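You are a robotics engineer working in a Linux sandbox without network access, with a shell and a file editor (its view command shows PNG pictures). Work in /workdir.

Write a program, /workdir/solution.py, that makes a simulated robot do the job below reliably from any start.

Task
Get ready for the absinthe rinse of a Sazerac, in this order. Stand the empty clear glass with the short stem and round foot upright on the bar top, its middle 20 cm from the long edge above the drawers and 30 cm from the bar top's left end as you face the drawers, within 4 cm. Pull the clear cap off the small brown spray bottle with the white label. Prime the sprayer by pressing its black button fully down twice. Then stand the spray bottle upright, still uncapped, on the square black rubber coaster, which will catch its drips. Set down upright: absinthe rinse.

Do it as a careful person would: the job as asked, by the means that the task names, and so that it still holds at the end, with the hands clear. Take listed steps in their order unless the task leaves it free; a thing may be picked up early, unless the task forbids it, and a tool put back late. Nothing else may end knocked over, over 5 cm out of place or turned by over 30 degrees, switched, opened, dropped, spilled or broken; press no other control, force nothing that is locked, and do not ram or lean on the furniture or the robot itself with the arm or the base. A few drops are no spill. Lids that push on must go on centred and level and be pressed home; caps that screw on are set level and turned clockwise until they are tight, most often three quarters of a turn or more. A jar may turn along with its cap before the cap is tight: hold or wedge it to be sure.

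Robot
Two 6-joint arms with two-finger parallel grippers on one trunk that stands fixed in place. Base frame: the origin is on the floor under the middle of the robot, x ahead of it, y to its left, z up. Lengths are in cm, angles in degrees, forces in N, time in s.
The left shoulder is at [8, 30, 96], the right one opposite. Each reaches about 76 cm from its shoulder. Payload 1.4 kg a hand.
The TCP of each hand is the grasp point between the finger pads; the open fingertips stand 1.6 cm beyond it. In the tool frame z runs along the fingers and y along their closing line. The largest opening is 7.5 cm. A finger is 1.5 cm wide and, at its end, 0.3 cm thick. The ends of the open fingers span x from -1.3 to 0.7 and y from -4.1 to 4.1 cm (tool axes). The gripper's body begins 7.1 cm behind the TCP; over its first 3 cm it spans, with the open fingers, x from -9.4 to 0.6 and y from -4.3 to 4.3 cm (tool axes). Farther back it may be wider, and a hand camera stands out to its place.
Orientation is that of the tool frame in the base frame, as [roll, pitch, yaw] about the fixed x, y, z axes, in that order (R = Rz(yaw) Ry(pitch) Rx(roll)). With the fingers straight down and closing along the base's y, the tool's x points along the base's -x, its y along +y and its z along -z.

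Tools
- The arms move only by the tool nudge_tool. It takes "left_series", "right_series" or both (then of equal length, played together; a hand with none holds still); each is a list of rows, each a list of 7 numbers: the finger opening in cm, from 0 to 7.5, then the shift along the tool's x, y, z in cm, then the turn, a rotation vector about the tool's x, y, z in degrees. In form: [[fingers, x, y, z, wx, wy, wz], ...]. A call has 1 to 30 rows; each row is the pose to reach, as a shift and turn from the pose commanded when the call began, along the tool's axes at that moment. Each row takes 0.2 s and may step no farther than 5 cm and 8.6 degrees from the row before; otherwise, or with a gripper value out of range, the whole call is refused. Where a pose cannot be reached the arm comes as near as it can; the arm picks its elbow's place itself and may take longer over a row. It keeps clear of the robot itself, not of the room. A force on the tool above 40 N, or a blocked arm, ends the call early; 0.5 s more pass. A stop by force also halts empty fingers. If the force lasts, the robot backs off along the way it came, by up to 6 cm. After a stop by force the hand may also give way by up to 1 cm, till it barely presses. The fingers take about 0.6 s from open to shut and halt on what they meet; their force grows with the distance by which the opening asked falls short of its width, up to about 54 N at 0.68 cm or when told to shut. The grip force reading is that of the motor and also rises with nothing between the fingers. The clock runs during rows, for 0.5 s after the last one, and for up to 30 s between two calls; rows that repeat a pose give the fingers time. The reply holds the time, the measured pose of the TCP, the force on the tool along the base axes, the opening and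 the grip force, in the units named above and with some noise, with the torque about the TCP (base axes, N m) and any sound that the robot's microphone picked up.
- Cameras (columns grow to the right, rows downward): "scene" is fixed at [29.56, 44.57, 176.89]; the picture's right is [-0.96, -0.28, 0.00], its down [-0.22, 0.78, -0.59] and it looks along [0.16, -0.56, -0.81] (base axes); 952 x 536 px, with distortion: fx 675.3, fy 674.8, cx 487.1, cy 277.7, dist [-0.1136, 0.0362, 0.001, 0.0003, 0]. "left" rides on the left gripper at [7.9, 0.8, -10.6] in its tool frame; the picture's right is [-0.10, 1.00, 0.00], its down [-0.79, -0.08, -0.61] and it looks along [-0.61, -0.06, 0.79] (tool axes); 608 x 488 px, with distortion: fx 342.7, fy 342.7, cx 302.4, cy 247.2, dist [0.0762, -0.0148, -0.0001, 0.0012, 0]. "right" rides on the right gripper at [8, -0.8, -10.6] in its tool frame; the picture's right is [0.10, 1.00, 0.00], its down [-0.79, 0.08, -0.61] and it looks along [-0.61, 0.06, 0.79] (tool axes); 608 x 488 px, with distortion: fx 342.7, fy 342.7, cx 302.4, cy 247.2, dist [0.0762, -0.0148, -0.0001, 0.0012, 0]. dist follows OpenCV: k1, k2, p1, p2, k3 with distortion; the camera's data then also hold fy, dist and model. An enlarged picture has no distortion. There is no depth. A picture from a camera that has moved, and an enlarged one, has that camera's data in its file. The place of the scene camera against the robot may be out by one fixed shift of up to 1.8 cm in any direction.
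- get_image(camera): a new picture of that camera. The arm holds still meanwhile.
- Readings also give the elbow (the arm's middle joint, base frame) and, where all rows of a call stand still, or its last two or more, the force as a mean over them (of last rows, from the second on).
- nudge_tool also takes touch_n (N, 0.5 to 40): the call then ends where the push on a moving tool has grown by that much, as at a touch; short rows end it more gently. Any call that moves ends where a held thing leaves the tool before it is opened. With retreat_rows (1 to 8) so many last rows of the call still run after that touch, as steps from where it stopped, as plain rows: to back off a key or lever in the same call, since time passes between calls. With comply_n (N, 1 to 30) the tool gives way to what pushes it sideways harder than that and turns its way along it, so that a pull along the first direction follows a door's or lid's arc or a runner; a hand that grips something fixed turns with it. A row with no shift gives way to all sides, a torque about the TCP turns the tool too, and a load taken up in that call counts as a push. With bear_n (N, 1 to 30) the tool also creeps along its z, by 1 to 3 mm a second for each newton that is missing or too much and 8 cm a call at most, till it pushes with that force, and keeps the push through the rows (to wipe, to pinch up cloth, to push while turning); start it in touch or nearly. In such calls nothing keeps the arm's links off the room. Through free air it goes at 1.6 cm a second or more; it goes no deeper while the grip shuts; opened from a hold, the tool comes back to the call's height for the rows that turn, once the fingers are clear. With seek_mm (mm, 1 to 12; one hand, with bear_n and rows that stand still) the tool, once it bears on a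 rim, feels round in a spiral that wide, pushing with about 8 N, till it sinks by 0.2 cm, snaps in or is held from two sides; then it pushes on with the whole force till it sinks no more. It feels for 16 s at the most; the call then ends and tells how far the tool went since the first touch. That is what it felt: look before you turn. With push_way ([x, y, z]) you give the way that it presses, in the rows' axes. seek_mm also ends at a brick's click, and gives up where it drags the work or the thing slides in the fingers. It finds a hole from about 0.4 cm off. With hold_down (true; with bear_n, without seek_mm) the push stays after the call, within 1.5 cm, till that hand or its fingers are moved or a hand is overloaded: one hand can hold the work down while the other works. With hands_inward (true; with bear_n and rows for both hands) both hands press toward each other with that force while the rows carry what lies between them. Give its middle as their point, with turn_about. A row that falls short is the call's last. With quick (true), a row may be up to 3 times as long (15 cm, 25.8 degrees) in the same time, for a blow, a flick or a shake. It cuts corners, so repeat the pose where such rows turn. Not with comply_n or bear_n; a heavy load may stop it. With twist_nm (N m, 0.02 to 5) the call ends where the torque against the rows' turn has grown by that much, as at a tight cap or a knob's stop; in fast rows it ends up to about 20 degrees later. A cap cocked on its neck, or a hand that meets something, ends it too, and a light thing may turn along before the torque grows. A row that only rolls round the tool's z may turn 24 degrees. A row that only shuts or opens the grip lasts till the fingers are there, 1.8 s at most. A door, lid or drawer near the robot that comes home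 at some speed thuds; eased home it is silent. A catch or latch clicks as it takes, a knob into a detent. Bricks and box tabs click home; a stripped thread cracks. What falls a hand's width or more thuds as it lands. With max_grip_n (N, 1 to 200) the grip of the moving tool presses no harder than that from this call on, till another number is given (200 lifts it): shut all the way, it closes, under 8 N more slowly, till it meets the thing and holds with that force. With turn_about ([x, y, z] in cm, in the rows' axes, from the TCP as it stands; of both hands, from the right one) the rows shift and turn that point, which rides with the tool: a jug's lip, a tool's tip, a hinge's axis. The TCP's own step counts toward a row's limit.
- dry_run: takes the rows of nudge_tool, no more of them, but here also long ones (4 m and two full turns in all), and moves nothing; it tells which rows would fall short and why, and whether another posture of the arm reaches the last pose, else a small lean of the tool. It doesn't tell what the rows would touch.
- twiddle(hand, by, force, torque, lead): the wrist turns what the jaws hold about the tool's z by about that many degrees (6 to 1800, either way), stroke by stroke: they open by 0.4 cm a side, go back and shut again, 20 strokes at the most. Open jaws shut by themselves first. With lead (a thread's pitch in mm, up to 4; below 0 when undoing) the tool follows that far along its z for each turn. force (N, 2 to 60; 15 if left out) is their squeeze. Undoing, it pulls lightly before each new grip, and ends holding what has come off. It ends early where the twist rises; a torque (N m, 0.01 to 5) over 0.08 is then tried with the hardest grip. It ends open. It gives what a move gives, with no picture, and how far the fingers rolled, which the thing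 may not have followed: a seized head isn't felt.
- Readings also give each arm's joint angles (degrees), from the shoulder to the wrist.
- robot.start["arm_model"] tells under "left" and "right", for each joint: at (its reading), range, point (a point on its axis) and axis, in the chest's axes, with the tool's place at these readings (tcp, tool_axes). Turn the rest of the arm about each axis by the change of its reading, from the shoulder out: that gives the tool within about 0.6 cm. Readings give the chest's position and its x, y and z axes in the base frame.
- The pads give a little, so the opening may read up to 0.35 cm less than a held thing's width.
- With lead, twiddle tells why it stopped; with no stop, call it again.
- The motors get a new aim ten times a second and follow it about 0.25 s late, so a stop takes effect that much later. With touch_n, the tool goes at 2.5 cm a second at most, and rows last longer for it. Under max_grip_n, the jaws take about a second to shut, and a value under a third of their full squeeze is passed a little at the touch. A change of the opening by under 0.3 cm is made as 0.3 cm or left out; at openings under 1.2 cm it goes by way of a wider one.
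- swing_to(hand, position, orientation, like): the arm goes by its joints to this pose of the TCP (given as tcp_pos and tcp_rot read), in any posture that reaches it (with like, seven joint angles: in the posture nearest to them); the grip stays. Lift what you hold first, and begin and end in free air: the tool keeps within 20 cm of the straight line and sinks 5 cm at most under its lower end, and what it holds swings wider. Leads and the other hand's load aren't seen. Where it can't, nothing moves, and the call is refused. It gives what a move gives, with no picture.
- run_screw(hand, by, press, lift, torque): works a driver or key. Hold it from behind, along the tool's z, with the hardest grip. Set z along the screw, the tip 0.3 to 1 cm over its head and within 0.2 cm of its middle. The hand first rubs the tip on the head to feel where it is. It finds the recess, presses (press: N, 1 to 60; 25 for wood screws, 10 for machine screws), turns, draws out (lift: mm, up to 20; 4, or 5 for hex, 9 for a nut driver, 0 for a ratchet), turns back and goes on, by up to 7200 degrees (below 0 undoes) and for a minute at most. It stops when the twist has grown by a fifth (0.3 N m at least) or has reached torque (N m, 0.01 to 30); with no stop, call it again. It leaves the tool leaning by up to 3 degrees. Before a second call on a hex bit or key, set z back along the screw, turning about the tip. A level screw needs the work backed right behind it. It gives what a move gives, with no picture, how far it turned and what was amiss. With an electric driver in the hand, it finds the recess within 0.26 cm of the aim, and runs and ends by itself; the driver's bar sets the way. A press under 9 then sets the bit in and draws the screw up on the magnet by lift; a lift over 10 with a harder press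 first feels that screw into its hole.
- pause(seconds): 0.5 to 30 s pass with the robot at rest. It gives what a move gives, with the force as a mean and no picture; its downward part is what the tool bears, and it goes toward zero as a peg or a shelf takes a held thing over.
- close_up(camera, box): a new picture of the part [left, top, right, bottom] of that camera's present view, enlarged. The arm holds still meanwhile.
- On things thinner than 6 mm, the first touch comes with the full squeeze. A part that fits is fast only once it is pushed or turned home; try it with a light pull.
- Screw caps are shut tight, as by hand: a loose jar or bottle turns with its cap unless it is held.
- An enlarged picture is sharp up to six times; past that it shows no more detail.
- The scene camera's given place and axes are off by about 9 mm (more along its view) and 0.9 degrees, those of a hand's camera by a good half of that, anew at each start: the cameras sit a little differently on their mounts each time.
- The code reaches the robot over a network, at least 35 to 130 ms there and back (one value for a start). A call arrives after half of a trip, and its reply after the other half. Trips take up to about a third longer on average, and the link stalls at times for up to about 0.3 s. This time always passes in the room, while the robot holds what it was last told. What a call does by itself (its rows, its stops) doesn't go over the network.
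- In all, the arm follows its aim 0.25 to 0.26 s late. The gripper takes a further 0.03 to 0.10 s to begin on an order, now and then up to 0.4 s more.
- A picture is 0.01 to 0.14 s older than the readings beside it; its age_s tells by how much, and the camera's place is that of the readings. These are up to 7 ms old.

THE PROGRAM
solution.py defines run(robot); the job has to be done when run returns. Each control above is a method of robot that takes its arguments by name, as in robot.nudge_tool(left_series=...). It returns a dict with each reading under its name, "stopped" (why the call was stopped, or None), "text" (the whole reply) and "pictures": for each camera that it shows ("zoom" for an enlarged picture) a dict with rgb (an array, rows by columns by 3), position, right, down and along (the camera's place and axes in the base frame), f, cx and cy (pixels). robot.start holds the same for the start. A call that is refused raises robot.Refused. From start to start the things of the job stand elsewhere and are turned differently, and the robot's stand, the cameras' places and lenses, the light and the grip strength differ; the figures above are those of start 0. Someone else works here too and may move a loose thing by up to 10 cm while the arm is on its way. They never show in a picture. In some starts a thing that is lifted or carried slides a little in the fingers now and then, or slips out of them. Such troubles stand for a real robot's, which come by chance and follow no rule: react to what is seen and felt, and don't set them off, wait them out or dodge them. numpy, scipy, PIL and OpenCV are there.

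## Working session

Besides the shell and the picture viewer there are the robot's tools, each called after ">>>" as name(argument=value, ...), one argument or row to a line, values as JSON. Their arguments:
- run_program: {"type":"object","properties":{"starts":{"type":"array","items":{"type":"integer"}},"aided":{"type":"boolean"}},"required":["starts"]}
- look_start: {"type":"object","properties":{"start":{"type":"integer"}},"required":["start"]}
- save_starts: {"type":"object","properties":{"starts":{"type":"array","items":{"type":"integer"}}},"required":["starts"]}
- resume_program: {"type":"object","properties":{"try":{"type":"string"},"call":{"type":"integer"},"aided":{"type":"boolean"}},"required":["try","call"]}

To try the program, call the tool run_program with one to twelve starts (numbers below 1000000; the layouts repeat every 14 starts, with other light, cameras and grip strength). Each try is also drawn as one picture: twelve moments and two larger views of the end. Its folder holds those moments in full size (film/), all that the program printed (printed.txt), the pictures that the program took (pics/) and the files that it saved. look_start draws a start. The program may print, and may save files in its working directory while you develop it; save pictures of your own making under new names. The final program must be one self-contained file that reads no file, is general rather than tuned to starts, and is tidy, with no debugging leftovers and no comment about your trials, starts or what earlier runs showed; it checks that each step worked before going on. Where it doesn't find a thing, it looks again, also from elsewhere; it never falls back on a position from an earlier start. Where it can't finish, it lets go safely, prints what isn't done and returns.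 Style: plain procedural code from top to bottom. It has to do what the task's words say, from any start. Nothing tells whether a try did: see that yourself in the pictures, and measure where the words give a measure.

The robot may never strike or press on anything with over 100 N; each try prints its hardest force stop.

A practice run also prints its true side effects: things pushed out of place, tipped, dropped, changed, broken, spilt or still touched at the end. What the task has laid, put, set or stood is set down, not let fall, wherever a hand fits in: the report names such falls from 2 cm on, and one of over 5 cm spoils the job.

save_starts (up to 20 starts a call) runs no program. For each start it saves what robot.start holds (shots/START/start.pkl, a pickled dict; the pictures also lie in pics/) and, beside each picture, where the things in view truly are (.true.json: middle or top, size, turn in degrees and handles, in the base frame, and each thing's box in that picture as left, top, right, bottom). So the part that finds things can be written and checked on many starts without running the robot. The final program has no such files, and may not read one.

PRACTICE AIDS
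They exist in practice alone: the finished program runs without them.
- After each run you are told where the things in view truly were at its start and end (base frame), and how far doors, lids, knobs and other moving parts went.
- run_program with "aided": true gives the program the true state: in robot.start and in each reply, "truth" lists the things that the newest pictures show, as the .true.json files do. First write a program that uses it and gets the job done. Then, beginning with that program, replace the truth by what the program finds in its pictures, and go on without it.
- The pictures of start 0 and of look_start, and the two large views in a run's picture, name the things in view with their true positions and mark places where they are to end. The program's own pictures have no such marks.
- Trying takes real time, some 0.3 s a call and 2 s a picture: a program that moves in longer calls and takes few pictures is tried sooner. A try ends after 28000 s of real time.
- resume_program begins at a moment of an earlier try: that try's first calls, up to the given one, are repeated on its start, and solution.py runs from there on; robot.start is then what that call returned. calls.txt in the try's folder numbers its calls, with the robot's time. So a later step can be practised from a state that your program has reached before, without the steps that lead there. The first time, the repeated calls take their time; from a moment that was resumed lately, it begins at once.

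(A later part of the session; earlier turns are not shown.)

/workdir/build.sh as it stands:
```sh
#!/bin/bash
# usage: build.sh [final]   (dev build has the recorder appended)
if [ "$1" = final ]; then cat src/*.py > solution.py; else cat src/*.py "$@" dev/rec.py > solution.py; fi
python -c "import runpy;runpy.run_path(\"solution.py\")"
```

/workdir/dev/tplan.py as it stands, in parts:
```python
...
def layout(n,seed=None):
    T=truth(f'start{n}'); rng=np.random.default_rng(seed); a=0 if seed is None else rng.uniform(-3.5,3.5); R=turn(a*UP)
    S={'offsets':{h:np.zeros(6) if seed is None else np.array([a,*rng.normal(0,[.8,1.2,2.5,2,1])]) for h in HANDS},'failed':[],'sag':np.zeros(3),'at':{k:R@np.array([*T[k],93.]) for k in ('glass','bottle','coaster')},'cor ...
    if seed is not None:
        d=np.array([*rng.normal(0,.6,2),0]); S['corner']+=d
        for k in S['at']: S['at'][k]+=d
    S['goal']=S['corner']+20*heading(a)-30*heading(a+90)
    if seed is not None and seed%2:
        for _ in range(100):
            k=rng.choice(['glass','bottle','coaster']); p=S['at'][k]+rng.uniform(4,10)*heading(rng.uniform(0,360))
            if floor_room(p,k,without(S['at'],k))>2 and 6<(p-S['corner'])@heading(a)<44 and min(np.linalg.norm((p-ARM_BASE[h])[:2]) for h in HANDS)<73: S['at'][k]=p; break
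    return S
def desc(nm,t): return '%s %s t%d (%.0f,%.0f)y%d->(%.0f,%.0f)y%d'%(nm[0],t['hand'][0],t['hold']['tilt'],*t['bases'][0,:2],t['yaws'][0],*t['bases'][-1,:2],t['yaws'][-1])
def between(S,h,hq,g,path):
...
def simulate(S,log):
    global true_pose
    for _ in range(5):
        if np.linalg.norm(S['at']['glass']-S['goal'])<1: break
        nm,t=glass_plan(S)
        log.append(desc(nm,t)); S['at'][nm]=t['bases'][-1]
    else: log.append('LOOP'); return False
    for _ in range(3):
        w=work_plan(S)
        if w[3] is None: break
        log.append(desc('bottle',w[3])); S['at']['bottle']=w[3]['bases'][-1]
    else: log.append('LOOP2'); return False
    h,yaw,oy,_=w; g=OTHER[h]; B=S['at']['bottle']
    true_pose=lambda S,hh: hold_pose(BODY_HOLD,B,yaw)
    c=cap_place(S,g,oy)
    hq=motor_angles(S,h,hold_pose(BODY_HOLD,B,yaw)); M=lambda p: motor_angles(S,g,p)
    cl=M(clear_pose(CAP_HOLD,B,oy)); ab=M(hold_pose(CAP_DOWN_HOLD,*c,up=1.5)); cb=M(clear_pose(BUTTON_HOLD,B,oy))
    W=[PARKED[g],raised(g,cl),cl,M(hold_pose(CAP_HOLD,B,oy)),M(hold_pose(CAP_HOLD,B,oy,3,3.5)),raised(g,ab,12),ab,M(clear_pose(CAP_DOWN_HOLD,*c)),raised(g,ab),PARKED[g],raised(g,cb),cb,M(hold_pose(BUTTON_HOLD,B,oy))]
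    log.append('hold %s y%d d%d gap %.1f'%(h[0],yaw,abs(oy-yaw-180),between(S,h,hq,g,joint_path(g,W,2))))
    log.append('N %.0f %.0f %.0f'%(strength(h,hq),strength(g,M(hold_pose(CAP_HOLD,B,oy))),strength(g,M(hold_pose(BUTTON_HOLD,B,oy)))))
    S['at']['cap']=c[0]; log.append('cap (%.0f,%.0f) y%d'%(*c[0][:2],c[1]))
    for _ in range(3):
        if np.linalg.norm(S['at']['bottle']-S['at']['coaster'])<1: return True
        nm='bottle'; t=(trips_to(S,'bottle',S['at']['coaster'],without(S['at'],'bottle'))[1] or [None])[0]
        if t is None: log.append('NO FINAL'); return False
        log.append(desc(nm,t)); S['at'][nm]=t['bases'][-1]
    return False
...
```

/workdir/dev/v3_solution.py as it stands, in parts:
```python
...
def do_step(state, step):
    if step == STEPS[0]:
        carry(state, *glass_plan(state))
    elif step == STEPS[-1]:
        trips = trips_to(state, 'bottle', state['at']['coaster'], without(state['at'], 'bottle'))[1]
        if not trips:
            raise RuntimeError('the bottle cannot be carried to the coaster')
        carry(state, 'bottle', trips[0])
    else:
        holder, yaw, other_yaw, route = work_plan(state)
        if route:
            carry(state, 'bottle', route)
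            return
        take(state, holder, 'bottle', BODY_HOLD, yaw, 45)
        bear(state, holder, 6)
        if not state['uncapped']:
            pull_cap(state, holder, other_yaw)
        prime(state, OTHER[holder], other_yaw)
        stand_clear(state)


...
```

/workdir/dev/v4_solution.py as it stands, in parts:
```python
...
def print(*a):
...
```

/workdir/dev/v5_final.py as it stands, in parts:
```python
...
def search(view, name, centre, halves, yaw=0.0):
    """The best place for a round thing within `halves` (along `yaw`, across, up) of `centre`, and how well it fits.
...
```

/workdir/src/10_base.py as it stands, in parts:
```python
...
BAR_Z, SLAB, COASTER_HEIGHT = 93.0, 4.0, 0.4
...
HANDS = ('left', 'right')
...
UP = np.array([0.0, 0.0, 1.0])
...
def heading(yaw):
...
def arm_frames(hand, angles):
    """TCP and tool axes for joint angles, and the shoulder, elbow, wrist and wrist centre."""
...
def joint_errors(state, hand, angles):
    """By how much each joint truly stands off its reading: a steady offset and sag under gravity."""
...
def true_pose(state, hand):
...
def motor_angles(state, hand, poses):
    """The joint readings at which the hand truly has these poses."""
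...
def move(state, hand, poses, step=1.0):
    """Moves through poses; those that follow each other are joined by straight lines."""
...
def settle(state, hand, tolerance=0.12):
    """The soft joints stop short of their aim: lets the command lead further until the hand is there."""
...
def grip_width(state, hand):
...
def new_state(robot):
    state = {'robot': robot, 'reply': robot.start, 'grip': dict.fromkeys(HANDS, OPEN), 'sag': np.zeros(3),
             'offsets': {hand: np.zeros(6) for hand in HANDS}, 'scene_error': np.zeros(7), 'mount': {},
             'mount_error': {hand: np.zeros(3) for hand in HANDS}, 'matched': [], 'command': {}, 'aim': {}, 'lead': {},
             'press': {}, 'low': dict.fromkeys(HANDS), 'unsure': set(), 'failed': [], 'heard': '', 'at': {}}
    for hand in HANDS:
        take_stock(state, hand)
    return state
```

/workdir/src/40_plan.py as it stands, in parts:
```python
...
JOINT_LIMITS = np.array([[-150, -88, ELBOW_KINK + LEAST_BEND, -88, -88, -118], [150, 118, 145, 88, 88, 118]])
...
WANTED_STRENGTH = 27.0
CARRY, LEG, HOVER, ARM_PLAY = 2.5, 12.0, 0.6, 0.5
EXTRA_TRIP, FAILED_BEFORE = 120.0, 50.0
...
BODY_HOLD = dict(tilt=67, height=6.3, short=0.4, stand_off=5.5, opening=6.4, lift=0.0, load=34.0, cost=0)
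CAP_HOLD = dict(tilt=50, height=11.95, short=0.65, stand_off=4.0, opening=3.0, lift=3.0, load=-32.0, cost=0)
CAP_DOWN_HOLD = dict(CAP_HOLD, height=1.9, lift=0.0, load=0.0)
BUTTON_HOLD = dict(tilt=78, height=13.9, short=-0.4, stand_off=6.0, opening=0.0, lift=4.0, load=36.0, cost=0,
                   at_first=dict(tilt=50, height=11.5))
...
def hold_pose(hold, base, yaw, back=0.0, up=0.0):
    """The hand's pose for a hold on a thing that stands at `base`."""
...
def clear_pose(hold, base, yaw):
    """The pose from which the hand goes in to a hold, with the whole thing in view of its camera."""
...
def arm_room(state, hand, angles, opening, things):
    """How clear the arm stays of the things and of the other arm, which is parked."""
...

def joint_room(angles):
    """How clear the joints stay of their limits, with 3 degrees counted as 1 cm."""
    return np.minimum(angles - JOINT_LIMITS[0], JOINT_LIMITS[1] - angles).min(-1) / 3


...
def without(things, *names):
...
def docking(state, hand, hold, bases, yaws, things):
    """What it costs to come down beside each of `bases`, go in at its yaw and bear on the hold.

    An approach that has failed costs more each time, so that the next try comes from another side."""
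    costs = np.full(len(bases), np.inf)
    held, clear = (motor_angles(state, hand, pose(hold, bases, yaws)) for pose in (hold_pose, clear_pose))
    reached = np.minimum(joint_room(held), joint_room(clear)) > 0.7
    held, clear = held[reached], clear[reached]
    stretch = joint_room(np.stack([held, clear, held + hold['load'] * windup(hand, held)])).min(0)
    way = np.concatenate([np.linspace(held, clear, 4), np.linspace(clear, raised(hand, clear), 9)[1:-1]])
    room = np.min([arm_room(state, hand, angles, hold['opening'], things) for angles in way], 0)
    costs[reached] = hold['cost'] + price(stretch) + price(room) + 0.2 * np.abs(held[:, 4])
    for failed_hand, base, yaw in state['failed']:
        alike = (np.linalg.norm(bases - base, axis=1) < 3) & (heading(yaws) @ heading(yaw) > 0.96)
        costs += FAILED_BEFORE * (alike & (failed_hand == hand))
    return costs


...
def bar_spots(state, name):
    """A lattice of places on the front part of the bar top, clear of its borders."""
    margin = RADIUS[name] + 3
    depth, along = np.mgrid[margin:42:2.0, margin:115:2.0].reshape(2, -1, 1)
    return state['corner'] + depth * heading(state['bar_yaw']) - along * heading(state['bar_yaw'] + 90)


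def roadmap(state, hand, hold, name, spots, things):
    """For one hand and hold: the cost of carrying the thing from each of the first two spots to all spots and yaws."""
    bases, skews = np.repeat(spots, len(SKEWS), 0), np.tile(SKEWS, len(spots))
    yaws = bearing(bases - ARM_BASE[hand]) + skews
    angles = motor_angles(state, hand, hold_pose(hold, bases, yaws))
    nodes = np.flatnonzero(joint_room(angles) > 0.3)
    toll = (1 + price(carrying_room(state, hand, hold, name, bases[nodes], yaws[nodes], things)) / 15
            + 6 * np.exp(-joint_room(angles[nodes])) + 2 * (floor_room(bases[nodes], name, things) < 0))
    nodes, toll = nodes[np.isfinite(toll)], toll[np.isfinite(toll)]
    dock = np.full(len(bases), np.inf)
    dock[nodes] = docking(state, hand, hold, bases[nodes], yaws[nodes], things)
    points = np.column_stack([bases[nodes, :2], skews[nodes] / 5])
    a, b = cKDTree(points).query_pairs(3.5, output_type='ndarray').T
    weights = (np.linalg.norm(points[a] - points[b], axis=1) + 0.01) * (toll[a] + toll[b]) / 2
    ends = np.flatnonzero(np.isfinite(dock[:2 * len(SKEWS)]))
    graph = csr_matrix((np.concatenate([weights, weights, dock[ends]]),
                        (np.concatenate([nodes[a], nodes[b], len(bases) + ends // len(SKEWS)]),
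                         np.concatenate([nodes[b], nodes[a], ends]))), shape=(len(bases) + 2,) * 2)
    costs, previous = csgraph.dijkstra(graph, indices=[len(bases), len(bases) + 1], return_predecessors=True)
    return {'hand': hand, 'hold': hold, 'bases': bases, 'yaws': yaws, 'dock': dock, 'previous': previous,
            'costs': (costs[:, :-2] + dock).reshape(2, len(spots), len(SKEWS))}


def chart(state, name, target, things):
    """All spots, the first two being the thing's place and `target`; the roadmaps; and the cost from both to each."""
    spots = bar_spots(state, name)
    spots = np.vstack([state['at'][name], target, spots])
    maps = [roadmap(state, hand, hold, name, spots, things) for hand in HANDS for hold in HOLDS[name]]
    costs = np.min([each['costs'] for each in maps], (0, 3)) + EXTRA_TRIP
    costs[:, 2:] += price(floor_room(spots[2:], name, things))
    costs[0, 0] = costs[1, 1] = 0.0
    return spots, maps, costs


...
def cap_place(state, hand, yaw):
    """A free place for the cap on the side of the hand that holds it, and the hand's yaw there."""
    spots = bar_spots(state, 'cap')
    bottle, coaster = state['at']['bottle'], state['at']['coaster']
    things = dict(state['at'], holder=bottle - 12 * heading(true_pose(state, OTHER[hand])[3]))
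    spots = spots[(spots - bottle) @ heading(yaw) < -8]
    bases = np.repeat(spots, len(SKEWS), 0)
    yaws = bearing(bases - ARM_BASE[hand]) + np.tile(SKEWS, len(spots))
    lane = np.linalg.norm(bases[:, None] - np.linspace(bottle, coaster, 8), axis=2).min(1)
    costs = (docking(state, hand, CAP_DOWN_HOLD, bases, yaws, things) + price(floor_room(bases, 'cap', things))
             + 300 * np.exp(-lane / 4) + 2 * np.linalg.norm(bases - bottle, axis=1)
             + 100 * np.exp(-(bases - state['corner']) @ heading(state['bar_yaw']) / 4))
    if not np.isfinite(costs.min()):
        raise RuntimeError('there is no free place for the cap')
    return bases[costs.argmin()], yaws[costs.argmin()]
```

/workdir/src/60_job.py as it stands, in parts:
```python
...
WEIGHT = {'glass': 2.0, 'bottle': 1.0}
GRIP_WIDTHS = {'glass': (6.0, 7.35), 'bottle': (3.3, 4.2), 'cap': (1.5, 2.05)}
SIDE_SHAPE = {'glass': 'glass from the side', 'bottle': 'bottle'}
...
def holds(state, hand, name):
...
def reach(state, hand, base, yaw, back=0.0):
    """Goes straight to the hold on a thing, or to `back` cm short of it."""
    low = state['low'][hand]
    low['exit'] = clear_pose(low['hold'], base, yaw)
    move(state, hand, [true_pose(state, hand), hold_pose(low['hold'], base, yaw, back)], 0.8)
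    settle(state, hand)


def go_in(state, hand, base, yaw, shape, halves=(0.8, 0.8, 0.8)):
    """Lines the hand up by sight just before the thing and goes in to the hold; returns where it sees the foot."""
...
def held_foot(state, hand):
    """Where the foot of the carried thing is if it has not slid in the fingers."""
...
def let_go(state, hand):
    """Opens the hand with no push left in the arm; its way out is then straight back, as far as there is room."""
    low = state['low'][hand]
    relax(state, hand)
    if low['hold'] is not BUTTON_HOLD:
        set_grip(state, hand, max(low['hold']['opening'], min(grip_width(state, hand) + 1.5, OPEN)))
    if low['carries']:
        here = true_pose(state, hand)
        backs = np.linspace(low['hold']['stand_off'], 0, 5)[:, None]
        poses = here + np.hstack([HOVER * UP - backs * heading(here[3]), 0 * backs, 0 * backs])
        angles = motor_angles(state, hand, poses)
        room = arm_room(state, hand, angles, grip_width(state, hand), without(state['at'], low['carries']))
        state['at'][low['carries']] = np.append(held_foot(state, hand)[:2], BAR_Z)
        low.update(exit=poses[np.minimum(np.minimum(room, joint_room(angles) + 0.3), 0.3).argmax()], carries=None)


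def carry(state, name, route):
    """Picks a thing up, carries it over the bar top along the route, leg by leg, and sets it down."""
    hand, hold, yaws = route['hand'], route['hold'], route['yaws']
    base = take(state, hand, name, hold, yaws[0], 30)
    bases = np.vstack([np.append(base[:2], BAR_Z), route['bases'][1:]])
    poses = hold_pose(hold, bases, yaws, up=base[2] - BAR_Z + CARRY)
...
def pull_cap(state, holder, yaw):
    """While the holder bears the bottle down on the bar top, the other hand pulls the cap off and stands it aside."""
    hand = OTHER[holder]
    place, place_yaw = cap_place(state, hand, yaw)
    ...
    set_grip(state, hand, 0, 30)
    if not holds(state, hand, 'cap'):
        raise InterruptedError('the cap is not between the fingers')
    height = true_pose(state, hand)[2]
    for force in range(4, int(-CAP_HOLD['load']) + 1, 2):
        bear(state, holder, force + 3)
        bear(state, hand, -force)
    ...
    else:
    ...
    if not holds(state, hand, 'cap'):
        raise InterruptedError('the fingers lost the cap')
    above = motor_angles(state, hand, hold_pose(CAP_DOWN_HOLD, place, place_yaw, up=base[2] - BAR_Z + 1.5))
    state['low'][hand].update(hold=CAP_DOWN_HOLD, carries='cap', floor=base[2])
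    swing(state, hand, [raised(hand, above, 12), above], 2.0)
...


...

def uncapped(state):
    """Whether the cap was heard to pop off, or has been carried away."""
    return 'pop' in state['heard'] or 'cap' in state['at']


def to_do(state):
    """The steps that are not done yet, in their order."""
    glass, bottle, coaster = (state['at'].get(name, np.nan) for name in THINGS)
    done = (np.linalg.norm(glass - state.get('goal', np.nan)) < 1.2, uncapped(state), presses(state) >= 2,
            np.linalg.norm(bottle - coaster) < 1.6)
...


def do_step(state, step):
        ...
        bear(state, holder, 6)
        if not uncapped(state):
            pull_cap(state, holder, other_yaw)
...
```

```bash
cd /workdir && python - <<'E'
import pickle,glob,numpy as np,re,os
np.set_printoptions(precision=1,suppress=True)
B=[np.array([6,30]),np.array([6,-30])]
d=lambda p:min(np.linalg.norm(p[:2]-b) for b in B)
n=0
for f in sorted(glob.glob('/workdir/runs/0[12]*/log.txt')):
    if re.search('/01[078]_',f): continue
    n+=1
    T=open(f).read().split('\n'); last={}; held=set()
    for l in T:
        m=re.search(r's carry (\w+) .*-> \[\s*(\S+)\s+(\S+?)\s*\]',l)
        if re.search(r'foot_height',l): last.pop(cur,None)
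        if m: cur=m.group(1)
        m=re.search(r'search(?:_coaster)? scene (\w+) \[\s*(\S+)\s+(\S+)\s+\S+\s*\] d .* s (\S+)',l)
        if m and float(m.group(4))>(0.55 if m.group(1)=='bottle' else 0.42):
            k=m.group(1); p=np.array([float(m.group(2)),float(m.group(3))])
            if k in last and np.linalg.norm(p-last[k])>3: print(f.split('/')[-2],k,last[k],'->',p,'by %.1f'%np.linalg.norm(p-last[k]),'dist %.1f -> %.1f'%(d(last[k]),d(p)))
            last[k]=p
print(n)
E
grep -l "t75\|t80" runs/*/log.txt; python dev/grasps.py 2>&1 | tail -5
```

```text
011_start42 glass [67.2 -8.4] -> [57.8 22. ] by 31.8 dist 64.9 -> 52.4
011_start42 bottle [48.1  6.8] -> [43.3 -8.9] by 16.4 dist 48.1 -> 42.9
011_start43 glass [61.1  0.2] -> [56.7 26.6] by 26.8 dist 62.6 -> 50.8
011_start43 bottle [53.4 18.5] -> [43.5 13.2] by 11.2 dist 48.8 -> 41.1
011_start43 bottle [43.4 13. ] -> [43.5  0.4] by 12.6 dist 41.1 -> 47.8
011_start44 glass [73.9  5.8] -> [51.8 32.1] by 34.4 dist 72.1 -> 45.8
011_start44 bottle [61.7 23.1] -> [38.9 11. ] by 25.8 dist 56.1 -> 38.0
011_start44 bottle [38.7 11.1] -> [50.3  4.9] by 13.2 dist 37.8 -> 50.9
011_start45 bottle [ 51.6 -12.5] -> [41.8  8. ] by 22.7 dist 48.8 -> 42.0
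011_start45 glass [ 55.4 -44.9] -> [56.8 -5.5] by 39.4 dist 51.6 -> 56.4
011_start45 bottle [41.8  8.1] -> [ 54.4 -32. ] by 42.0 dist 42.0 -> 48.4
011_start46 glass [ 51.4 -25.5] -> [52.  12.2] by 37.7 dist 45.6 -> 49.3
011_start46 bottle [ 67.7 -12.5] -> [40.8  2.6] by 30.8 dist 64.1 -> 44.3
011_start46 bottle [40.8  2.5] -> [ 39.1 -10.6] by 13.2 dist 44.4 -> 38.4
011_start47 bottle [61.9 17.8] -> [ 38.1 -16.1] by 41.4 dist 57.2 -> 35.0
011_start47 glass [67.5 -2.6] -> [52.8 21.9] by 28.6 dist 67.3 -> 47.5
011_start47 bottle [ 38.1 -16.3] -> [42.3 -4.1] by 12.9 dist 34.9 -> 44.6
012_start48 bottle [58.5  1.7] -> [ 50.8 -19.9] by 22.9 dist 59.6 -> 45.9
012_start48 glass [73.7 -9.1] -> [68.8  2.9] by 13.0 dist 70.9 -> 68.4
012_start48 glass [68.8  2.9] -> [67.2 13.2] by 10.4 dist 68.4 -> 63.5
012_start48 bottle [ 51.2 -19.5] -> [ 57.3 -11.5] by 10.1 dist 46.4 -> 54.5
012_start49 glass [ 66.3 -11.4] -> [58.2 15.5] by 28.1 dist 63.1 -> 54.2
012_start49 bottle [53.5 -1.8] -> [ 49.7 -15.1] by 13.8 dist 55.2 -> 46.2
012_start50 glass [64.1  1.8] -> [53.7 29.8] by 29.9 dist 64.6 -> 47.7
012_start50 bottle [69.1 12.5] -> [ 42.8 -12.5] by 36.3 dist 65.5 -> 40.7
012_start50 bottle [ 42.9 -12.6] -> [45.4  1.2] by 14.0 dist 40.8 -> 48.8
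012_start51 bottle [64.1 30.8] -> [ 39.1 -11.4] by 49.0 dist 58.1 -> 38.0
012_start51 glass [60.1 12.3] -> [54.2 38.2] by 26.6 dist 56.9 -> 48.9
012_start51 bottle [ 39.  -11.3] -> [45.6 -0.3] by 12.8 dist 37.9 -> 49.5
012_start52 bottle [57.7 -4.2] -> [ 40.9 -18.1] by 21.8 dist 57.8 -> 36.9
012_start52 glass [68.  -2.7] -> [71.9  6.6] by 10.1 dist 67.7 -> 69.9
012_start52 glass [71.9  6.6] -> [56.7 15.9] by 17.8 dist 69.9 -> 52.6
012_start52 bottle [ 41.  -18.3] -> [47.6 -6.2] by 13.8 dist 36.9 -> 47.9
012_start53 bottle [58.2 -1.8] -> [42.9 14.7] by 22.5 dist 59.3 -> 39.9
012_start53 glass [ 74.7 -25.8] -> [58.3  5.3] by 35.2 dist 68.8 -> 57.8
012_start53 bottle [42.9 14.7] -> [ 63.9 -16.7] by 37.8 dist 39.9 -> 59.4
012_start54 bottle [54.  -0.5] -> [42.9 12.6] by 17.2 dist 56.3 -> 40.8
012_start54 glass [ 73.3 -11.6] -> [58.6  8.6] by 25.0 dist 69.8 -> 56.8
012_start54 bottle [43.1 12.1] -> [54.8 -9.8] by 24.8 dist 41.2 -> 52.8
012_start55 glass [69.4 -3.5] -> [52.9 31.8] by 39.0 dist 68.7 -> 46.9
012_start55 glass [52.9 31.8] -> [47.8 28.8] by 5.9 dist 46.9 -> 41.8
012_start55 bottle [64.3 21.4] -> [39.8 -8.6] by 38.7 dist 58.9 -> 40.0
012_start55 glass [47.8 28.8] -> [52.9 32.1] by 6.1 dist 41.8 -> 46.9
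012_start55 bottle [40.  -8.6] -> [46.3  3.7] by 13.8 dist 40.2 -> 48.1
014_start56 glass [68.8  2.4] -> [60.4 -1.1] by 9.1 dist 68.6 -> 61.6
014_start59 glass [ 55.3 -44.9] -> [ 62.  -49.6] by 8.2 dist 51.5 -> 59.3
014_start62 glass [73.5 -9.2] -> [ 77.3 -13.6] by 5.8 dist 70.6 -> 73.2
015_start66 glass [68.  -2.8] -> [62.4 -6.9] by 6.9 dist 67.7 -> 60.9
015_start71 glass [57.6 26.1] -> [66.8 23.9] by 9.5 dist 51.7 -> 61.1
016_start86 glass [73.9  6. ] -> [69.2  3.4] by 5.4 dist 72.0 -> 68.6
019_start77 glass [ 66.4 -11.3] -> [70.1 -6.6] by 6.0 dist 63.2 -> 68.2
019_start87 glass [ 55.4 -44.8] -> [ 62.2 -50.5] by 8.9 dist 51.6 -> 59.8
020_start75 glass [67.5 -2.7] -> [62.5 -7.5] by 6.9 dist 67.3 -> 60.8
023_start103 glass [67.6 -2.5] -> [62.5 -9.6] by 8.7 dist 67.5 -> 60.1
023_start108 glass [68.  -2.8] -> [ 71.9 -10.6] by 8.7 dist 67.7 -> 68.7
023_start109 glass [ 74.9 -25.7] -> [ 80.6 -25.9] by 5.7 dist 69.0 -> 74.7
023_start111 glass [69.2 -3.5] -> [74.1 -6.3] by 5.6 dist 68.5 -> 72.1
65
runs/014_start62/log.txt
```

```bash
cd /workdir && python - <<'E'
def sub(p,a,b,n=1):
    s=open(p).read(); assert s.count(a)==n,(p,a,s.count(a)); open(p,'w').write(s.replace(a,b))
p='src/40_plan.py'; j='src/60_job.py'
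# 104: reach must be judged by the true elbow too
sub(p,'''def joint_room(angles):
    """How clear the joints stay of their limits, with 3 degrees counted as 1 cm."""
    return np.minimum(angles - JOINT_LIMITS[0], JOINT_LIMITS[1] - angles).min(-1) / 3
''','''def joint_room(state, hand, angles):
    """How clear the joints stay of their limits, and the arm of its true full stretch; 3 degrees count as 1 cm."""
    bend = (angles + joint_errors(state, hand, angles) - JOINT_LIMITS[0])[..., 2:3]
    return np.concatenate([angles - JOINT_LIMITS[0], JOINT_LIMITS[1] - angles, bend], -1).min(-1) / 3
''')
sub(p,"np.minimum(joint_room(held), joint_room(clear)) > 0.7","joint_room(state, hand, np.stack([held, clear])).min(0) > 0.7")
sub(p,"joint_room(np.stack([held, clear, held","joint_room(state, hand, np.stack([held, clear, held")
sub(p,"""    angles = motor_angles(state, hand, hold_pose(hold, bases, yaws))
    nodes = np.flatnonzero(joint_room(angles) > 0.3)
""","""    stretch = joint_room(state, hand, motor_angles(state, hand, hold_pose(hold, bases, yaws)))
    nodes = np.flatnonzero(stretch > 0.3)
""")
sub(p,"6 * np.exp(-joint_room(angles[nodes]))","6 * np.exp(-stretch[nodes])")
# 109: a lane from a thing that stands behind the lattice
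sub(p,"""    spots = bar_spots(state, name)
    spots = np.vstack([state['at'][name], target, spots])
""","""    spots = np.vstack([state['at'][name], target, bar_spots(state, name), lane(state, state['at'][name]),
                       lane(state, target)])
""")
sub(p,"""np.mgrid[margin:42:2.0,""","""np.mgrid[margin:FREE_DEPTH:2.0,""")
sub(p,'''def roadmap(''','''def lane(state, place):
    """The places that lead straight forward to the lattice from one that lies behind it."""
    behind = (place - state['corner']) @ heading(state['bar_yaw']) - FREE_DEPTH
    return place - np.arange(2.0, behind + 4, 2.0)[:, None] * heading(state['bar_yaw'])


def roadmap(''')
sub(p,"CARRY, LEG, HOVER, ARM_PLAY = 2.5, 12.0, 0.6, 0.5","CARRY, LEG, HOVER, ARM_PLAY, FREE_DEPTH = 2.5, 12.0, 0.6, 0.5, 42.0")
sub(p,"""    lane = np.linalg.norm(bases[:, None] - np.linspace(bottle, coaster, 8), axis=2).min(1)""","""    off_way = np.linalg.norm(bases[:, None] - np.linspace(bottle, coaster, 8), axis=2).min(1)""")
sub(p,"np.exp(-lane / 4)","np.exp(-off_way / 4)")
# reach checks that the hand got there
sub(j,"""    low = state['low'][hand]
    low['exit'] = clear_pose(low['hold'], base, yaw)
    move(state, hand, [true_pose(state, hand), hold_pose(low['hold'], base, yaw, back)], 0.8)
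    settle(state, hand)
""","""    low = state['low'][hand]
    low['exit'], pose = clear_pose(low['hold'], base, yaw), hold_pose(low['hold'], base, yaw, back)
    move(state, hand, [true_pose(state, hand), pose], 0.8)
    settle(state, hand)
    if np.linalg.norm((true_pose(state, hand) - pose)[:3]) > 1.5:
        raise InterruptedError(f'the {hand} hand does not get to its hold')
""")
# 93: the glass widens upward
sub(j,"""    if low['carries']:
        here = true_pose(state, hand)
        backs = np.linspace(low['hold']['stand_off'], 0, 5)[:, None]
        poses = here + np.hstack([HOVER * UP - backs * heading(here[3]), 0 * backs, 0 * backs])
        angles = motor_angles(state, hand, poses)
        room = arm_room(state, hand, angles, grip_width(state, hand), without(state['at'], low['carries']))
        state['at'][low['carries']] = np.append(held_foot(state, hand)[:2], BAR_Z)
        low.update(exit=poses[np.minimum(np.minimum(room, joint_room(angles) + 0.3), 0.3).argmax()], carries=None)
""","""    if low['carries']:
        here, foot = true_pose(state, hand), held_foot(state, hand)
        if low['carries'] == 'glass' and foot[2] - low['floor'] > 0.4:
            # The glass widens upward: if it has slid, the fingers go down again to where they clear it.
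            move(state, hand, [here, here - [0, 0, foot[2] - low['floor'], 0, 0]], 0.5)
            settle(state, hand, 0.3)
            here = true_pose(state, hand)
        backs = np.linspace(low['hold']['stand_off'], 0, 5)[:, None]
        poses = here + np.hstack([HOVER * UP - backs * heading(here[3]), 0 * backs, 0 * backs])
        angles = motor_angles(state, hand, poses)
        room = arm_room(state, hand, angles, grip_width(state, hand), without(state['at'], low['carries']))
        room = np.minimum(room, joint_room(state, hand, angles) + 0.3)
        state['at'][low['carries']] = np.append(foot[:2], BAR_Z)
        low.update(exit=poses[np.minimum(room, 0.3).argmax()], carries=None)
""")
# 108: a pop alone does not prove the cap is off
sub(j,"'cap': (1.5, 2.05)}","'cap': (1.6, 2.05), 'button': (0.8, 1.55)}")
sub(j,"""    if not holds(state, hand, 'cap'):
        raise InterruptedError('the cap is not between the fingers')
""","""    if 'pop' in state['heard'] and holds(state, hand, 'button'):
        state['uncapped'] = True
        raise InterruptedError('the cap has already fallen off')
    if not holds(state, hand, 'cap'):
        raise InterruptedError('the cap is not between the fingers')
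""")
sub(j,"""        raise InterruptedError('the fingers lost the cap')
""","""        raise InterruptedError('the fingers lost the cap')
    state['uncapped'] = True
""")
sub(j,'''def uncapped(state):
    """Whether the cap was heard to pop off, or has been carried away."""
    return 'pop' in state['heard'] or 'cap' in state['at']


''','')
sub(j,"< 1.2, uncapped(state), presses","< 1.2, state['uncapped'], presses")
sub(j,"if not uncapped(state):","if not state['uncapped']:")
sub('src/10_base.py',"""'unsure': set(), 'failed': [], 'heard': '', 'at': {}}""","""'unsure': set(), 'failed': [], 'heard': '', 'at': {},
             'uncapped': False}""")
E
awk 'length>120{print FILENAME":"FNR": "length}' src/*.py; grep -n "joint_room(" src/*.py dev/tplan.py | cut -c1-140; ./build.sh
python - <<'E'
# how far the hand was from the asked hold after reach(), and how high it was when it let go of the glass, in earlier runs
import glob,re,numpy as np
e=[]
for f in glob.glob('/workdir/runs/0[12]*/log.txt'):
    if '023_start104' in f: continue
    for m in re.finditer(r'go_in . err \[(.*?)\]',open(f).read()): e.append((np.linalg.norm([float(x) for x in m.group(1).split()]),f.split('/')[-2]))
print(len(e),[(round(a,2),b) for a,b in sorted(e)[-6:]])
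E
```

```text
src/40_plan.py:64:def joint_room(state, hand, angles):
src/40_plan.py:90:    reached = joint_room(state, hand, np.stack([held, clear])).min(0) > 0.7
src/40_plan.py:92:    stretch = joint_room(state, hand, np.stack([held, clear, held + hold['load'] * windup(hand, held)])).min(0)
src/40_plan.py:126:    stretch = joint_room(state, hand, motor_angles(state, hand, hold_pose(hold, bases, yaws)))
src/60_job.py:143:        room = np.minimum(room, joint_room(state, hand, angles) + 0.3)
323 [(np.float64(2.62), '016_start77'), (np.float64(2.69), '016_start77'), (np.float64(2.85), '016_start77'), (np.float64(2.93), '016_start77'), (np.float64(3.33), '016_start77'), (np.float64(3.48), '016_start77')]
```

```bash
cd /workdir && python - <<'E'
import glob,re,numpy as np
e=[]
for f in glob.glob('/workdir/runs/0[12]*/log.txt'):
    if '023_start104' in f or '016_start77' in f: continue
    for m in re.finditer(r'go_in . err \[(.*?)\]',open(f).read()): e.append((np.linalg.norm([float(x) for x in m.group(1).split()]),f.split('/')[-2]))
print(len(e),[(float(round(a,2)),b) for a,b in sorted(e)[-4:]])
p='dev/tplan.py'; s=open(p).read()
s=s.replace("rng.normal(0,[.8,1.2,2.5,2,1])","rng.normal(0,[.7,1.6,2.5,1.4,2])").replace("'sag':np.zeros(3)","'sag':np.array([.04,.02,.23])")
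s=s.replace("k=rng.choice(['glass','bottle','coaster'])","k=rng.choice(['glass','glass','glass','bottle','coaster'])").replace("for h in HANDS)<73","for h in HANDS)<(75 if k=='glass' else 70)")
s=s.replace("def desc(nm,t): return","""def miss(S,h,poses):
    q=motor_angles(S,h,poses); return np.linalg.norm(arm_frames(h,q+joint_errors(S,h,q))[0]-poses[...,:3],axis=-1).max()
def desc(nm,t):
    if 'S' in globals() and miss(S,t['hand'],hold_pose(t['hold'],t['bases'],t['yaws']))>0.3: return 'MISS'
    return""")
s=s.replace("    log.append('N %.0f","    if max(miss(S,h,hold_pose(BODY_HOLD,B,yaw)),miss(S,g,hold_pose(CAP_HOLD,B,oy)),miss(S,g,hold_pose(BUTTON_HOLD,B,oy)),miss(S,g,hold_pose(CAP_DOWN_HOLD,*c)))>0.3: log.append('MISS')\n    log.append('N %.0f")
open(p,'w').write(s)
E
nproc; python - <<'E' > /tmp/args.txt
for s in range(101,110):
    for n in range(14): print(f'{n}:{s*14*2+2*n+(s%3>0)}')
E
(cat /tmp/args.txt | OMP_NUM_THREADS=1 OPENBLAS_NUM_THREADS=1 timeout 560 xargs -P $(nproc) -n 3 python dev/tplan.py > /tmp/tp.txt 2>&1); wc -l /tmp/tp.txt; grep -c True /tmp/tp.txt; grep -v True /tmp/tp.txt | cut -c1-330; grep MISS /tmp/tp.txt | cut -c1-200; grep -o "t[678][05]" /tmp/tp.txt | sort | uniq -c;  grep -o "gap [-0-9.]*" /tmp/tp.txt | sort -k2,2n | head -3; grep -o " N [0-9 ]*" /tmp/tp.txt | awk '{m=$2; if($3<m)m=$3; if($4<m)m=$4; print m}' | sort -n | uniq -c | head -5
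```

```text
308 [(0.71, '016_start80'), (0.8, '020_start75'), (0.85, '015_start67'), (1.02, '016_start76')]
2
81 /tmp/tp.txt
81
     78 t65
      8 t70
      5 t75
gap 0.3
gap 0.3
gap 0.3
      1 24
     10 25
     26 26
     36 27
      6 28
```

```bash
cd /workdir && sed -i 's/\[:3\]) > 1.5:/[:3]) > 2:/' src/60_job.py && ./build.sh
```

```text
(no output)
```

>>> run_program(
  starts=[93,104,108,109],
)

```text
start 93: the program ran to its end; ended at 345 s after 234 calls; force stops 0; side effects: none; picture: runs/024_start93/film.png
truly, at the start (base frame, cm): footed glass middle [59.3, 14.7, 98.8], turned -143.0 degrees; bar top top [69.8, 10.0, 93.0], turned -90.0 degrees; absinthe atomiser middle [62.4, 33.6, 98.2], turned -66.0 degrees; atomiser button middle [62.4, 33.6, 104.3], slid to -0.0 (shut 0.0, open 0.4); rubber coaster middle [45.9, 1.2, 93.2], turned 39.0 degrees; atomiser cap middle [62.4, 33.6, 104.1], turned -66.0 degrees; top left bar cupboard drawer middle [57.1, 40.0, 77.7], slid to 0.0 (shut 0.0, open 45.5)
truly, at the end (base frame, cm): footed glass middle [52.5, 40.8, 98.8], turned -114.0 degrees; bar top top [69.8, 10.0, 93.0], turned -90.0 degrees; absinthe atomiser middle [45.8, 1.0, 98.7], turned -121.0 degrees; atomiser button middle [45.8, 1.0, 104.7], slid to -0.0 (shut 0.0, open 0.4); rubber coaster middle [45.9, 1.2, 93.2], turned 39.0 degrees; atomiser cap middle [45.9, 27.1, 94.1], turned -64.0 degrees
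truly, parts that move: atomiser button slides from 0 (shut) to 4 (open) mm: -0 at the start, -0 to 4 on the way, -0 at the end; top left bar cupboard drawer slides from 0 (shut) to 455 (open) mm: 0 at the start, 0 to 0 on the way, 0 at the end; right bar cupboard drawer slides from 0 (shut) to 455 (open) mm: 0 at the start, 0 to 0 on the way, 0 at the end
234 345s Done.

start 104: the program ran to its end; ended at 453 s after 311 calls; force stops 0; side effects: none; picture: runs/024_start104/film.png
truly, at the start (base frame, cm): footed glass middle [73.6, -5.5, 98.8], turned -172.0 degrees; absinthe atomiser middle [57.9, 4.2, 98.2], turned -127.0 degrees; atomiser button middle [57.9, 4.2, 104.3], slid to -0.0 (shut 0.0, open 0.4); rubber coaster middle [57.8, -8.5, 93.2], turned 118.0 degrees; atomiser cap middle [57.9, 4.2, 104.1], turned -127.0 degrees; top left bar cupboard drawer middle [72.1, 15.0, 77.7], slid to 0.0 (shut 0.0, open 45.5); second left bar cupboard drawer middle [72.1, 15.0, 63.4], slid to 0.0 (shut 0.0, open 45.5)
truly, at the end (base frame, cm): footed glass middle [66.5, 16.1, 98.8], turned -154.0 degrees; bar top top [84.8, -15.0, 93.0], turned -90.0 degrees; absinthe atomiser middle [57.5, -8.5, 98.7], turned -140.0 degrees; atomiser button middle [57.5, -8.5, 104.7], slid to -0.0 (shut 0.0, open 0.4); rubber coaster middle [57.8, -8.5, 93.2], turned 117.0 degrees; atomiser cap middle [54.3, 20.3, 94.1], turned -63.0 degrees
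truly, parts that move: atomiser button slides from 0 (shut) to 4 (open) mm: -0 at the start, -0 to 4 on the way, -0 at the end; top left bar cupboard drawer slides from 0 (shut) to 455 (open) mm: 0 at the start, 0 to 0 on the way, 0 at the end; second left bar cupboard drawer slides from 0 (shut) to 455 (open) mm: 0 at the start, 0 to 0 on the way, 0 at the end; right bar cupboard drawer slides from 0 (shut) to 455 (open) mm: 0 at the start, 0 to 0 on the way, 0 at the end
311 453s Done.

start 108: the program ran to its end; ended at 357 s after 237 calls; force stops 0; side effects: none; picture: runs/024_start108/film.png
truly, at the start (base frame, cm): footed glass middle [68.7, -2.6, 98.8], turned 84.0 degrees; bar top top [74.8, -15.0, 93.0], turned -90.0 degrees; absinthe atomiser middle [58.4, -4.1, 98.2], turned 133.0 degrees; atomiser button middle [58.4, -4.1, 104.3], slid to -0.0 (shut 0.0, open 0.4); rubber coaster middle [48.8, -6.8, 93.2], turned -124.0 degrees; top left bar cupboard drawer middle [62.1, 15.0, 77.7], slid to 0.0 (shut 0.0, open 45.5); atomiser cap middle [58.4, -4.1, 104.1], turned 133.0 degrees
truly, at the end (base frame, cm): footed glass middle [58.0, 16.0, 98.8], turned 99.0 degrees; bar top top [74.8, -15.0, 93.0], turned -90.0 degrees; absinthe atomiser middle [48.3, -6.7, 98.7], turned 95.0 degrees; atomiser button middle [48.3, -6.7, 104.7], slid to -0.0 (shut 0.0, open 0.4); rubber coaster middle [48.8, -6.8, 93.2], turned -123.0 degrees; atomiser cap middle [53.3, -31.6, 94.1], turned 1.0 degrees
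truly, parts that move: atomiser button slides from 0 (shut) to 4 (open) mm: -0 at the start, -0 to 4 on the way, -0 at the end; top left bar cupboard drawer slides from 0 (shut) to 455 (open) mm: 0 at the start, 0 to 0 on the way, 0 at the end; right bar cupboard drawer slides from 0 (shut) to 455 (open) mm: 0 at the start, 0 to 0 on the way, 0 at the end; second left bar cupboard drawer slides from 0 (shut) to 455 (open) mm: 0 at the start, 0 to 0 on the way, 0 at the end
237 356s Done.

start 109: the program ran to its end; ended at 571 s after 366 calls; force stops 0; side effects: atomiser/cap tipped; picture: runs/024_start109/film.png
truly, at the start (base frame, cm): footed glass middle [75.7, -24.1, 98.8], turned -179.0 degrees; bar top top [74.8, -25.0, 93.0], turned -90.0 degrees; absinthe atomiser middle [58.7, -0.6, 98.2], turned -141.0 degrees; atomiser button middle [58.7, -0.6, 104.3], slid to -0.0 (shut 0.0, open 0.4); rubber coaster middle [64.6, -15.4, 93.2], turned -14.0 degrees; atomiser cap middle [58.7, -0.6, 104.1], turned -141.0 degrees
truly, at the end (base frame, cm): footed glass middle [58.0, 6.7, 98.8], turned -149.0 degrees; bar top top [74.8, -25.0, 93.0], turned -90.0 degrees; absinthe atomiser middle [64.3, -15.3, 98.7], turned -158.0 degrees; atomiser button middle [64.3, -15.3, 104.7], slid to -0.0 (shut 0.0, open 0.4); rubber coaster middle [64.6, -15.4, 93.2], turned -14.0 degrees
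truly, parts that move: atomiser button slides from 0 (shut) to 4 (open) mm: -0 at the start, -0 to 4 on the way, -0 at the end; top left bar cupboard drawer slides from 0 (shut) to 455 (open) mm: 0 at the start, 0 to 0 on the way, 0 at the end; right bar cupboard drawer slides from 0 (shut) to 455 (open) mm: 0 at the start, 0 to 0 on the way, 0 at the end; second left bar cupboard drawer slides from 0 (shut) to 455 (open) mm: 0 at the start, 0 to 0 on the way, 0 at the end
366 571s Done.
```

```bash
cd /workdir && for n in 93 104 108 109; do echo == $n; grep -E "anew|Giving|near |carry |Traceback" runs/024_start$n/log.txt | cut -c1-150 | head -24; done; grep "foot_height" runs/024_start93/log.txt | head -5 | tr '\n' ' '; echo; sed -n '/come_opposite [lr]/,/t78/p' runs/024_start109/log.txt | grep -v "search_coaster\|search scene glass" | cut -c1-165 | head -60
```

```text
== 93
32 36s carry glass left t65 [60.06 12.39] y-18 -> [54.25 38.64] y10
70 98s carry bottle left t67 [63.84 31.07] y61 -> [42.3  14.11] y26
203 301s carry bottle right t67 [41.72 13.77] y50 -> [46.33 -0.43] y36
== 104
32 37s carry bottle right t67 [58.55  1.56] y30 -> [ 56.87 -27.27] y3
70 99s carry glass right t70 [73.68 -9.14] y17 -> [68.49  2.21] y27
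105 152s carry glass left t65 [68.71  3.36] y-23 -> [68.27 13.09] y-15
141 204s carry bottle right t67 [ 56.66 -27.08] y3 -> [52.61  3.03] y35
277 407s carry bottle right t67 [52.53  2.52] y34 -> [ 57.62 -11.25] y19
== 108
32 36s carry bottle left t67 [57.8  -4.29] y-3 -> [ 41.66 -18.61] y-53
67 99s carry glass left t65 [68.02 -2.92] y-27 -> [57.26 16.1 ] y-15
199 307s carry bottle left t67 [ 41.44 -18.21] y-53 -> [48.17 -6.97] y-41
== 109
32 39s carry bottle right t67 [58.2  -1.75] y28 -> [42.1  12.75] y49
65 99s carry glass right t65 [ 74.83 -25.81] y3 -> [56.96  5.31] y34
147 223s Beginning the step anew: the robot stopped in row 2 (left hand): the held thing left the tool; the commanded pose is now the measured one.
148 224s Beginning the step anew: the robot stopped in row 1 (left hand): the held thing left the tool; the commanded pose is now the measured one.
161 251s carry bottle right t67 [42.18 12.33] y49 -> [41.84  2.76] y42
229 347s Beginning the step anew: the cap has already fallen off.
241 372s carry bottle left t67 [41.49  2.48] y2 -> [41.63 -5.24] y-44
332 522s carry bottle right t67 [41.1  -4.99] y-4 -> [ 63.8  -16.81] y12
53 73s   foot_height 1.97 56 76s   foot_height 2.50 59 79s   foot_height 2.52 62 83s   foot_height 2.51 93 127s   foot_height 3.11 
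125 190s come_opposite left t50 y289
130 202s   search left bottle [42.2 12.4 93.2] d [ 0.11 -0.12  0.15] s 0.83 tool [ 6.64  0.06 11.56]
131 204s   move l err [-0.01  0.03 -0.28] at [ 41.4  14.6 104.8 -70.1  49.9] F [-2.9, 0.9, -1.8] w 3.0
134 206s   search left bottle [42.1 12.4 93.2] d [-0.08 -0.03  0.03] s 0.80 tool [ 7.7  -0.01  9.42]
135 208s   move l err [ 0.01  0.03 -0.07] at [ 41.9  13.  105.1 -70.3  49.8] F [1.9, 1.1, -0.1] w 3.0
135 208s   go_in l err [ 0.01  0.03 -0.07] at [ 41.9  13.  105.1 -70.3  49.8] F [1.9, 1.1, -0.1] w 3.0
136 209s   set_grip 0 l err [-0.01 -0.06 -0.13] at [ 41.9  12.9 105.  -70.3  49.7] F [-0.5, -0.1, -0.3] w 1.89
137 210s   bear 7.0 r err [ 0.01  0.06 -0.53] at [ 41.9  12.6  98.8 109.8  66.7] F [-0.1, -0.7, 8.1] w 3.72
138 211s   bear -4.0 l err [ 0.08  0.   -0.06] at [ 41.9  13.  105.1 -70.2  49.9] F [-4.3, 1.0, -5.1] w 1.89
139 212s   bear 9.0 r err [ 0.01  0.04 -0.57] at [ 41.9  12.6  98.8 109.7  66.7] F [5.0, 2.1, 11.0] w 3.72
140 213s   bear -6.0 l err [ 0.05 -0.08  0.  ] at [ 41.9  12.9 105.1 -70.3  49.9] F [-3.6, 0.6, -7.3] w 1.89
141 215s   bear 11.0 r err [ 0.03 -0.03 -0.72] at [ 41.9  12.5  98.6 109.7  66.5] F [-1.9, -1.5, 10.8] w 3.72
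142 216s   bear -8.0 l err [ 0.08 -0.06  0.04] at [ 41.9  12.9 105.2 -70.2  50. ] F [-3.3, 0.3, -8.7] w 1.89
143 217s   bear 13.0 r err [-0.06 -0.06 -0.79] at [ 41.9  12.5  98.6 109.7  66.4] F [-1.4, -0.2, 12.1] w 3.72
144 218s   bear -10.0 l err [ 0.07 -0.12  0.08] at [ 41.9  12.9 105.2 -70.3  50.1] F [1.3, 1.9, -7.7] w 1.89
145 219s   bear 15.0 r err [-0.08 -0.08 -0.88] at [ 41.8  12.4  98.5 109.6  66.3] F [-1.0, -1.1, 14.6] w 3.72
146 220s   bear -12.0 l err [ 0.1  -0.1   0.12] at [ 42.   12.9 105.2 -70.2  50.1] F [-1.5, 0.2, -10.9] w 1.89
147 223s    !! {'stopped': 'stopped in row 2 (left hand): the held thing left the tool; the commanded pose is now the measured one', 'heard': 'pop, thud'} 
147 223s Beginning the step anew: the robot stopped in row 2 (left hand): the held thing left the tool; the commanded pose is now the measured one.
148 224s    !! {'stopped': 'stopped in row 1 (left hand): the held thing left the tool; the commanded pose is now the measured one'} 
148 224s Beginning the step anew: the robot stopped in row 1 (left hand): the held thing left the tool; the commanded pose is now the measured one.
150 226s   set_grip 3.0 l err [-0.84 -0.47 -0.14] at [ 43.   11.9 109.1 -71.7  57. ] F [-0.2, 0.3, 0.3] w 2.99
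151 230s   move l err [-0.01 -0.02 -0.1 ] at [ 40.5  16.7 108.6 -70.3  50. ] F [6.2, 1.3, 3.5] w 3.0
156 240s   set_grip 6.4 r err [ 0.01 -0.01 -0.19] at [ 42.   12.4  99.  109.4  67.1] F [4.0, 1.9, 1.0] w 6.44
157 242s   move r err [-0.12 -0.06 -0.19] at [ 43.7   7.3  99.8 109.7  66.7] F [-7.3, -2.3, -2.5] w 6.44
160 251s look 
161 251s   search scene bottle [42.2 12.3 93. ] d [ 0.11 -0.21  0.  ] s 0.68
161 251s carry bottle right t67 [42.18 12.33] y49 -> [41.84  2.76] y42
161 251s come_down 
161 251s come_down right bottle t67 y49
164 258s   search scene bottle [33.4 17.3 93. ] d [-8.75  5.    0.  ] s 0.30
166 261s   search scene bottle [32.2 14.3 93. ] d [-10.   2.   0.] s 0.42
167 261s   search scene bottle [32.2 14.4 93. ] d [-9.97  2.09  0.  ] s 0.38
168 261s   search right sprayer [42.5 12.9 93.5] d [0.33 0.58 0.51] s 0.81 tool [ 5.8  -0.27 16.02]
170 264s   search right bottle [42.2 12.7 93.5] d [0.03 0.41 0.48] s 0.86 tool [ 2.32 -0.06  8.4 ]
171 267s   move r err [-0.06 -0.1  -0.17] at [40.4 10.7 99.6 49.3 66.8] F [-2.7, -3.9, -0.7] w 6.44
176 271s   search right bottle [42.2 12.6 93.3] d [-0.06 -0.11 -0.15] s 0.86 tool [ 4.89 -0.02  4.82]
177 273s   move r err [ 0.07 -0.11 -0.07] at [42.  12.2 99.6 49.3 66.8] F [-5.0, -4.5, -1.4] w 6.44
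178 274s   go_in r err [-0.06  0.04  0.  ] at [41.8 12.4 99.6 49.6 67. ] F [-2.6, -3.0, 0.2] w 6.44
179 274s   search right bottle [42.1 12.6 93.3] d [-0.04 -0.05 -0.03] s 0.83 tool [ 5.69 -0.09  2.79]
180 276s   set_grip 0 r err [-0.09  0.08  0.01] at [41.8 12.4 99.6 49.6 67. ] F [-1.6, -2.9, 0.3] w 3.73
181 277s   bear -1.0 r err [-0.06  0.15  0.16] at [41.8 12.5 99.8 49.8 67.2] F [-1.6, -0.8, -1.0] w 3.73
182 279s   move r err [ 0.1 -0.1 -0.5] at [ 42.   12.2 101.6  49.2  66.3] F [-0.7, -1.0, -3.0] w 3.73
184 279s   search right bottle [42.2 12.5 95.3] d [-0.06 -0.03 -0.03] s 0.80 tool [5.66 0.03 2.85]
184 279s   foot_height 1.98
185 283s   move r err [-0.11  0.04 -0.28] at [ 41.4   2.5 101.8  42.8  66.6] F [4.1, 4.4, -0.4] w 3.73
187 284s   search right bottle [41.8  2.7 95.7] d [-0.04  0.   -0.03] s 0.79 tool [5.67 0.03 2.84]
187 284s   foot_height 2.35
188 286s   move r err [-0.01  0.02 -0.13] at [41.5  2.4 99.8 42.  66.4] F [-0.7, 0.8, 0.8] w 3.73
189 288s   bear 2.5 r err [-0.12  0.05 -0.31] at [41.4  2.5 99.6 42.1 66.3] F [0.2, 1.2, 5.3] w 3.73
191 290s   set_grip 6.4 r err [0.04 0.03 0.11] at [41.4  2.5 99.8 42.1 66.6] F [1.8, 1.1, 0.8] w 6.44
192 293s   move r err [0.08 0.12 0.2 ] at [ 37.4  -1.1 100.5  42.1  66.7] F [3.1, 2.4, 0.8] w 6.44
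194 299s look 
195 299s   search scene bottle [41.6  2.5 93. ] d [-0.1  -0.27  0.  ] s 0.72
195 299s come_down 
195 299s come_down right bottle t67 y92
198 307s   search scene bottle [30.4 -2.8 93. ] d [-11.18  -5.35   0.  ] s 0.32
200 310s   search scene bottle [32.5 -2.7 93. ] d [-9.11 -5.16  0.  ] s 0.30
201 310s   search scene bottle [32.5 -2.7 93. ] d [-9.14 -5.16  0.  ] s 0.32
202 310s   search right sprayer [41.5  2.9 93.3] d [-0.1   0.36  0.3 ] s 0.74 tool [ 8.85 -4.85 12.34]
```

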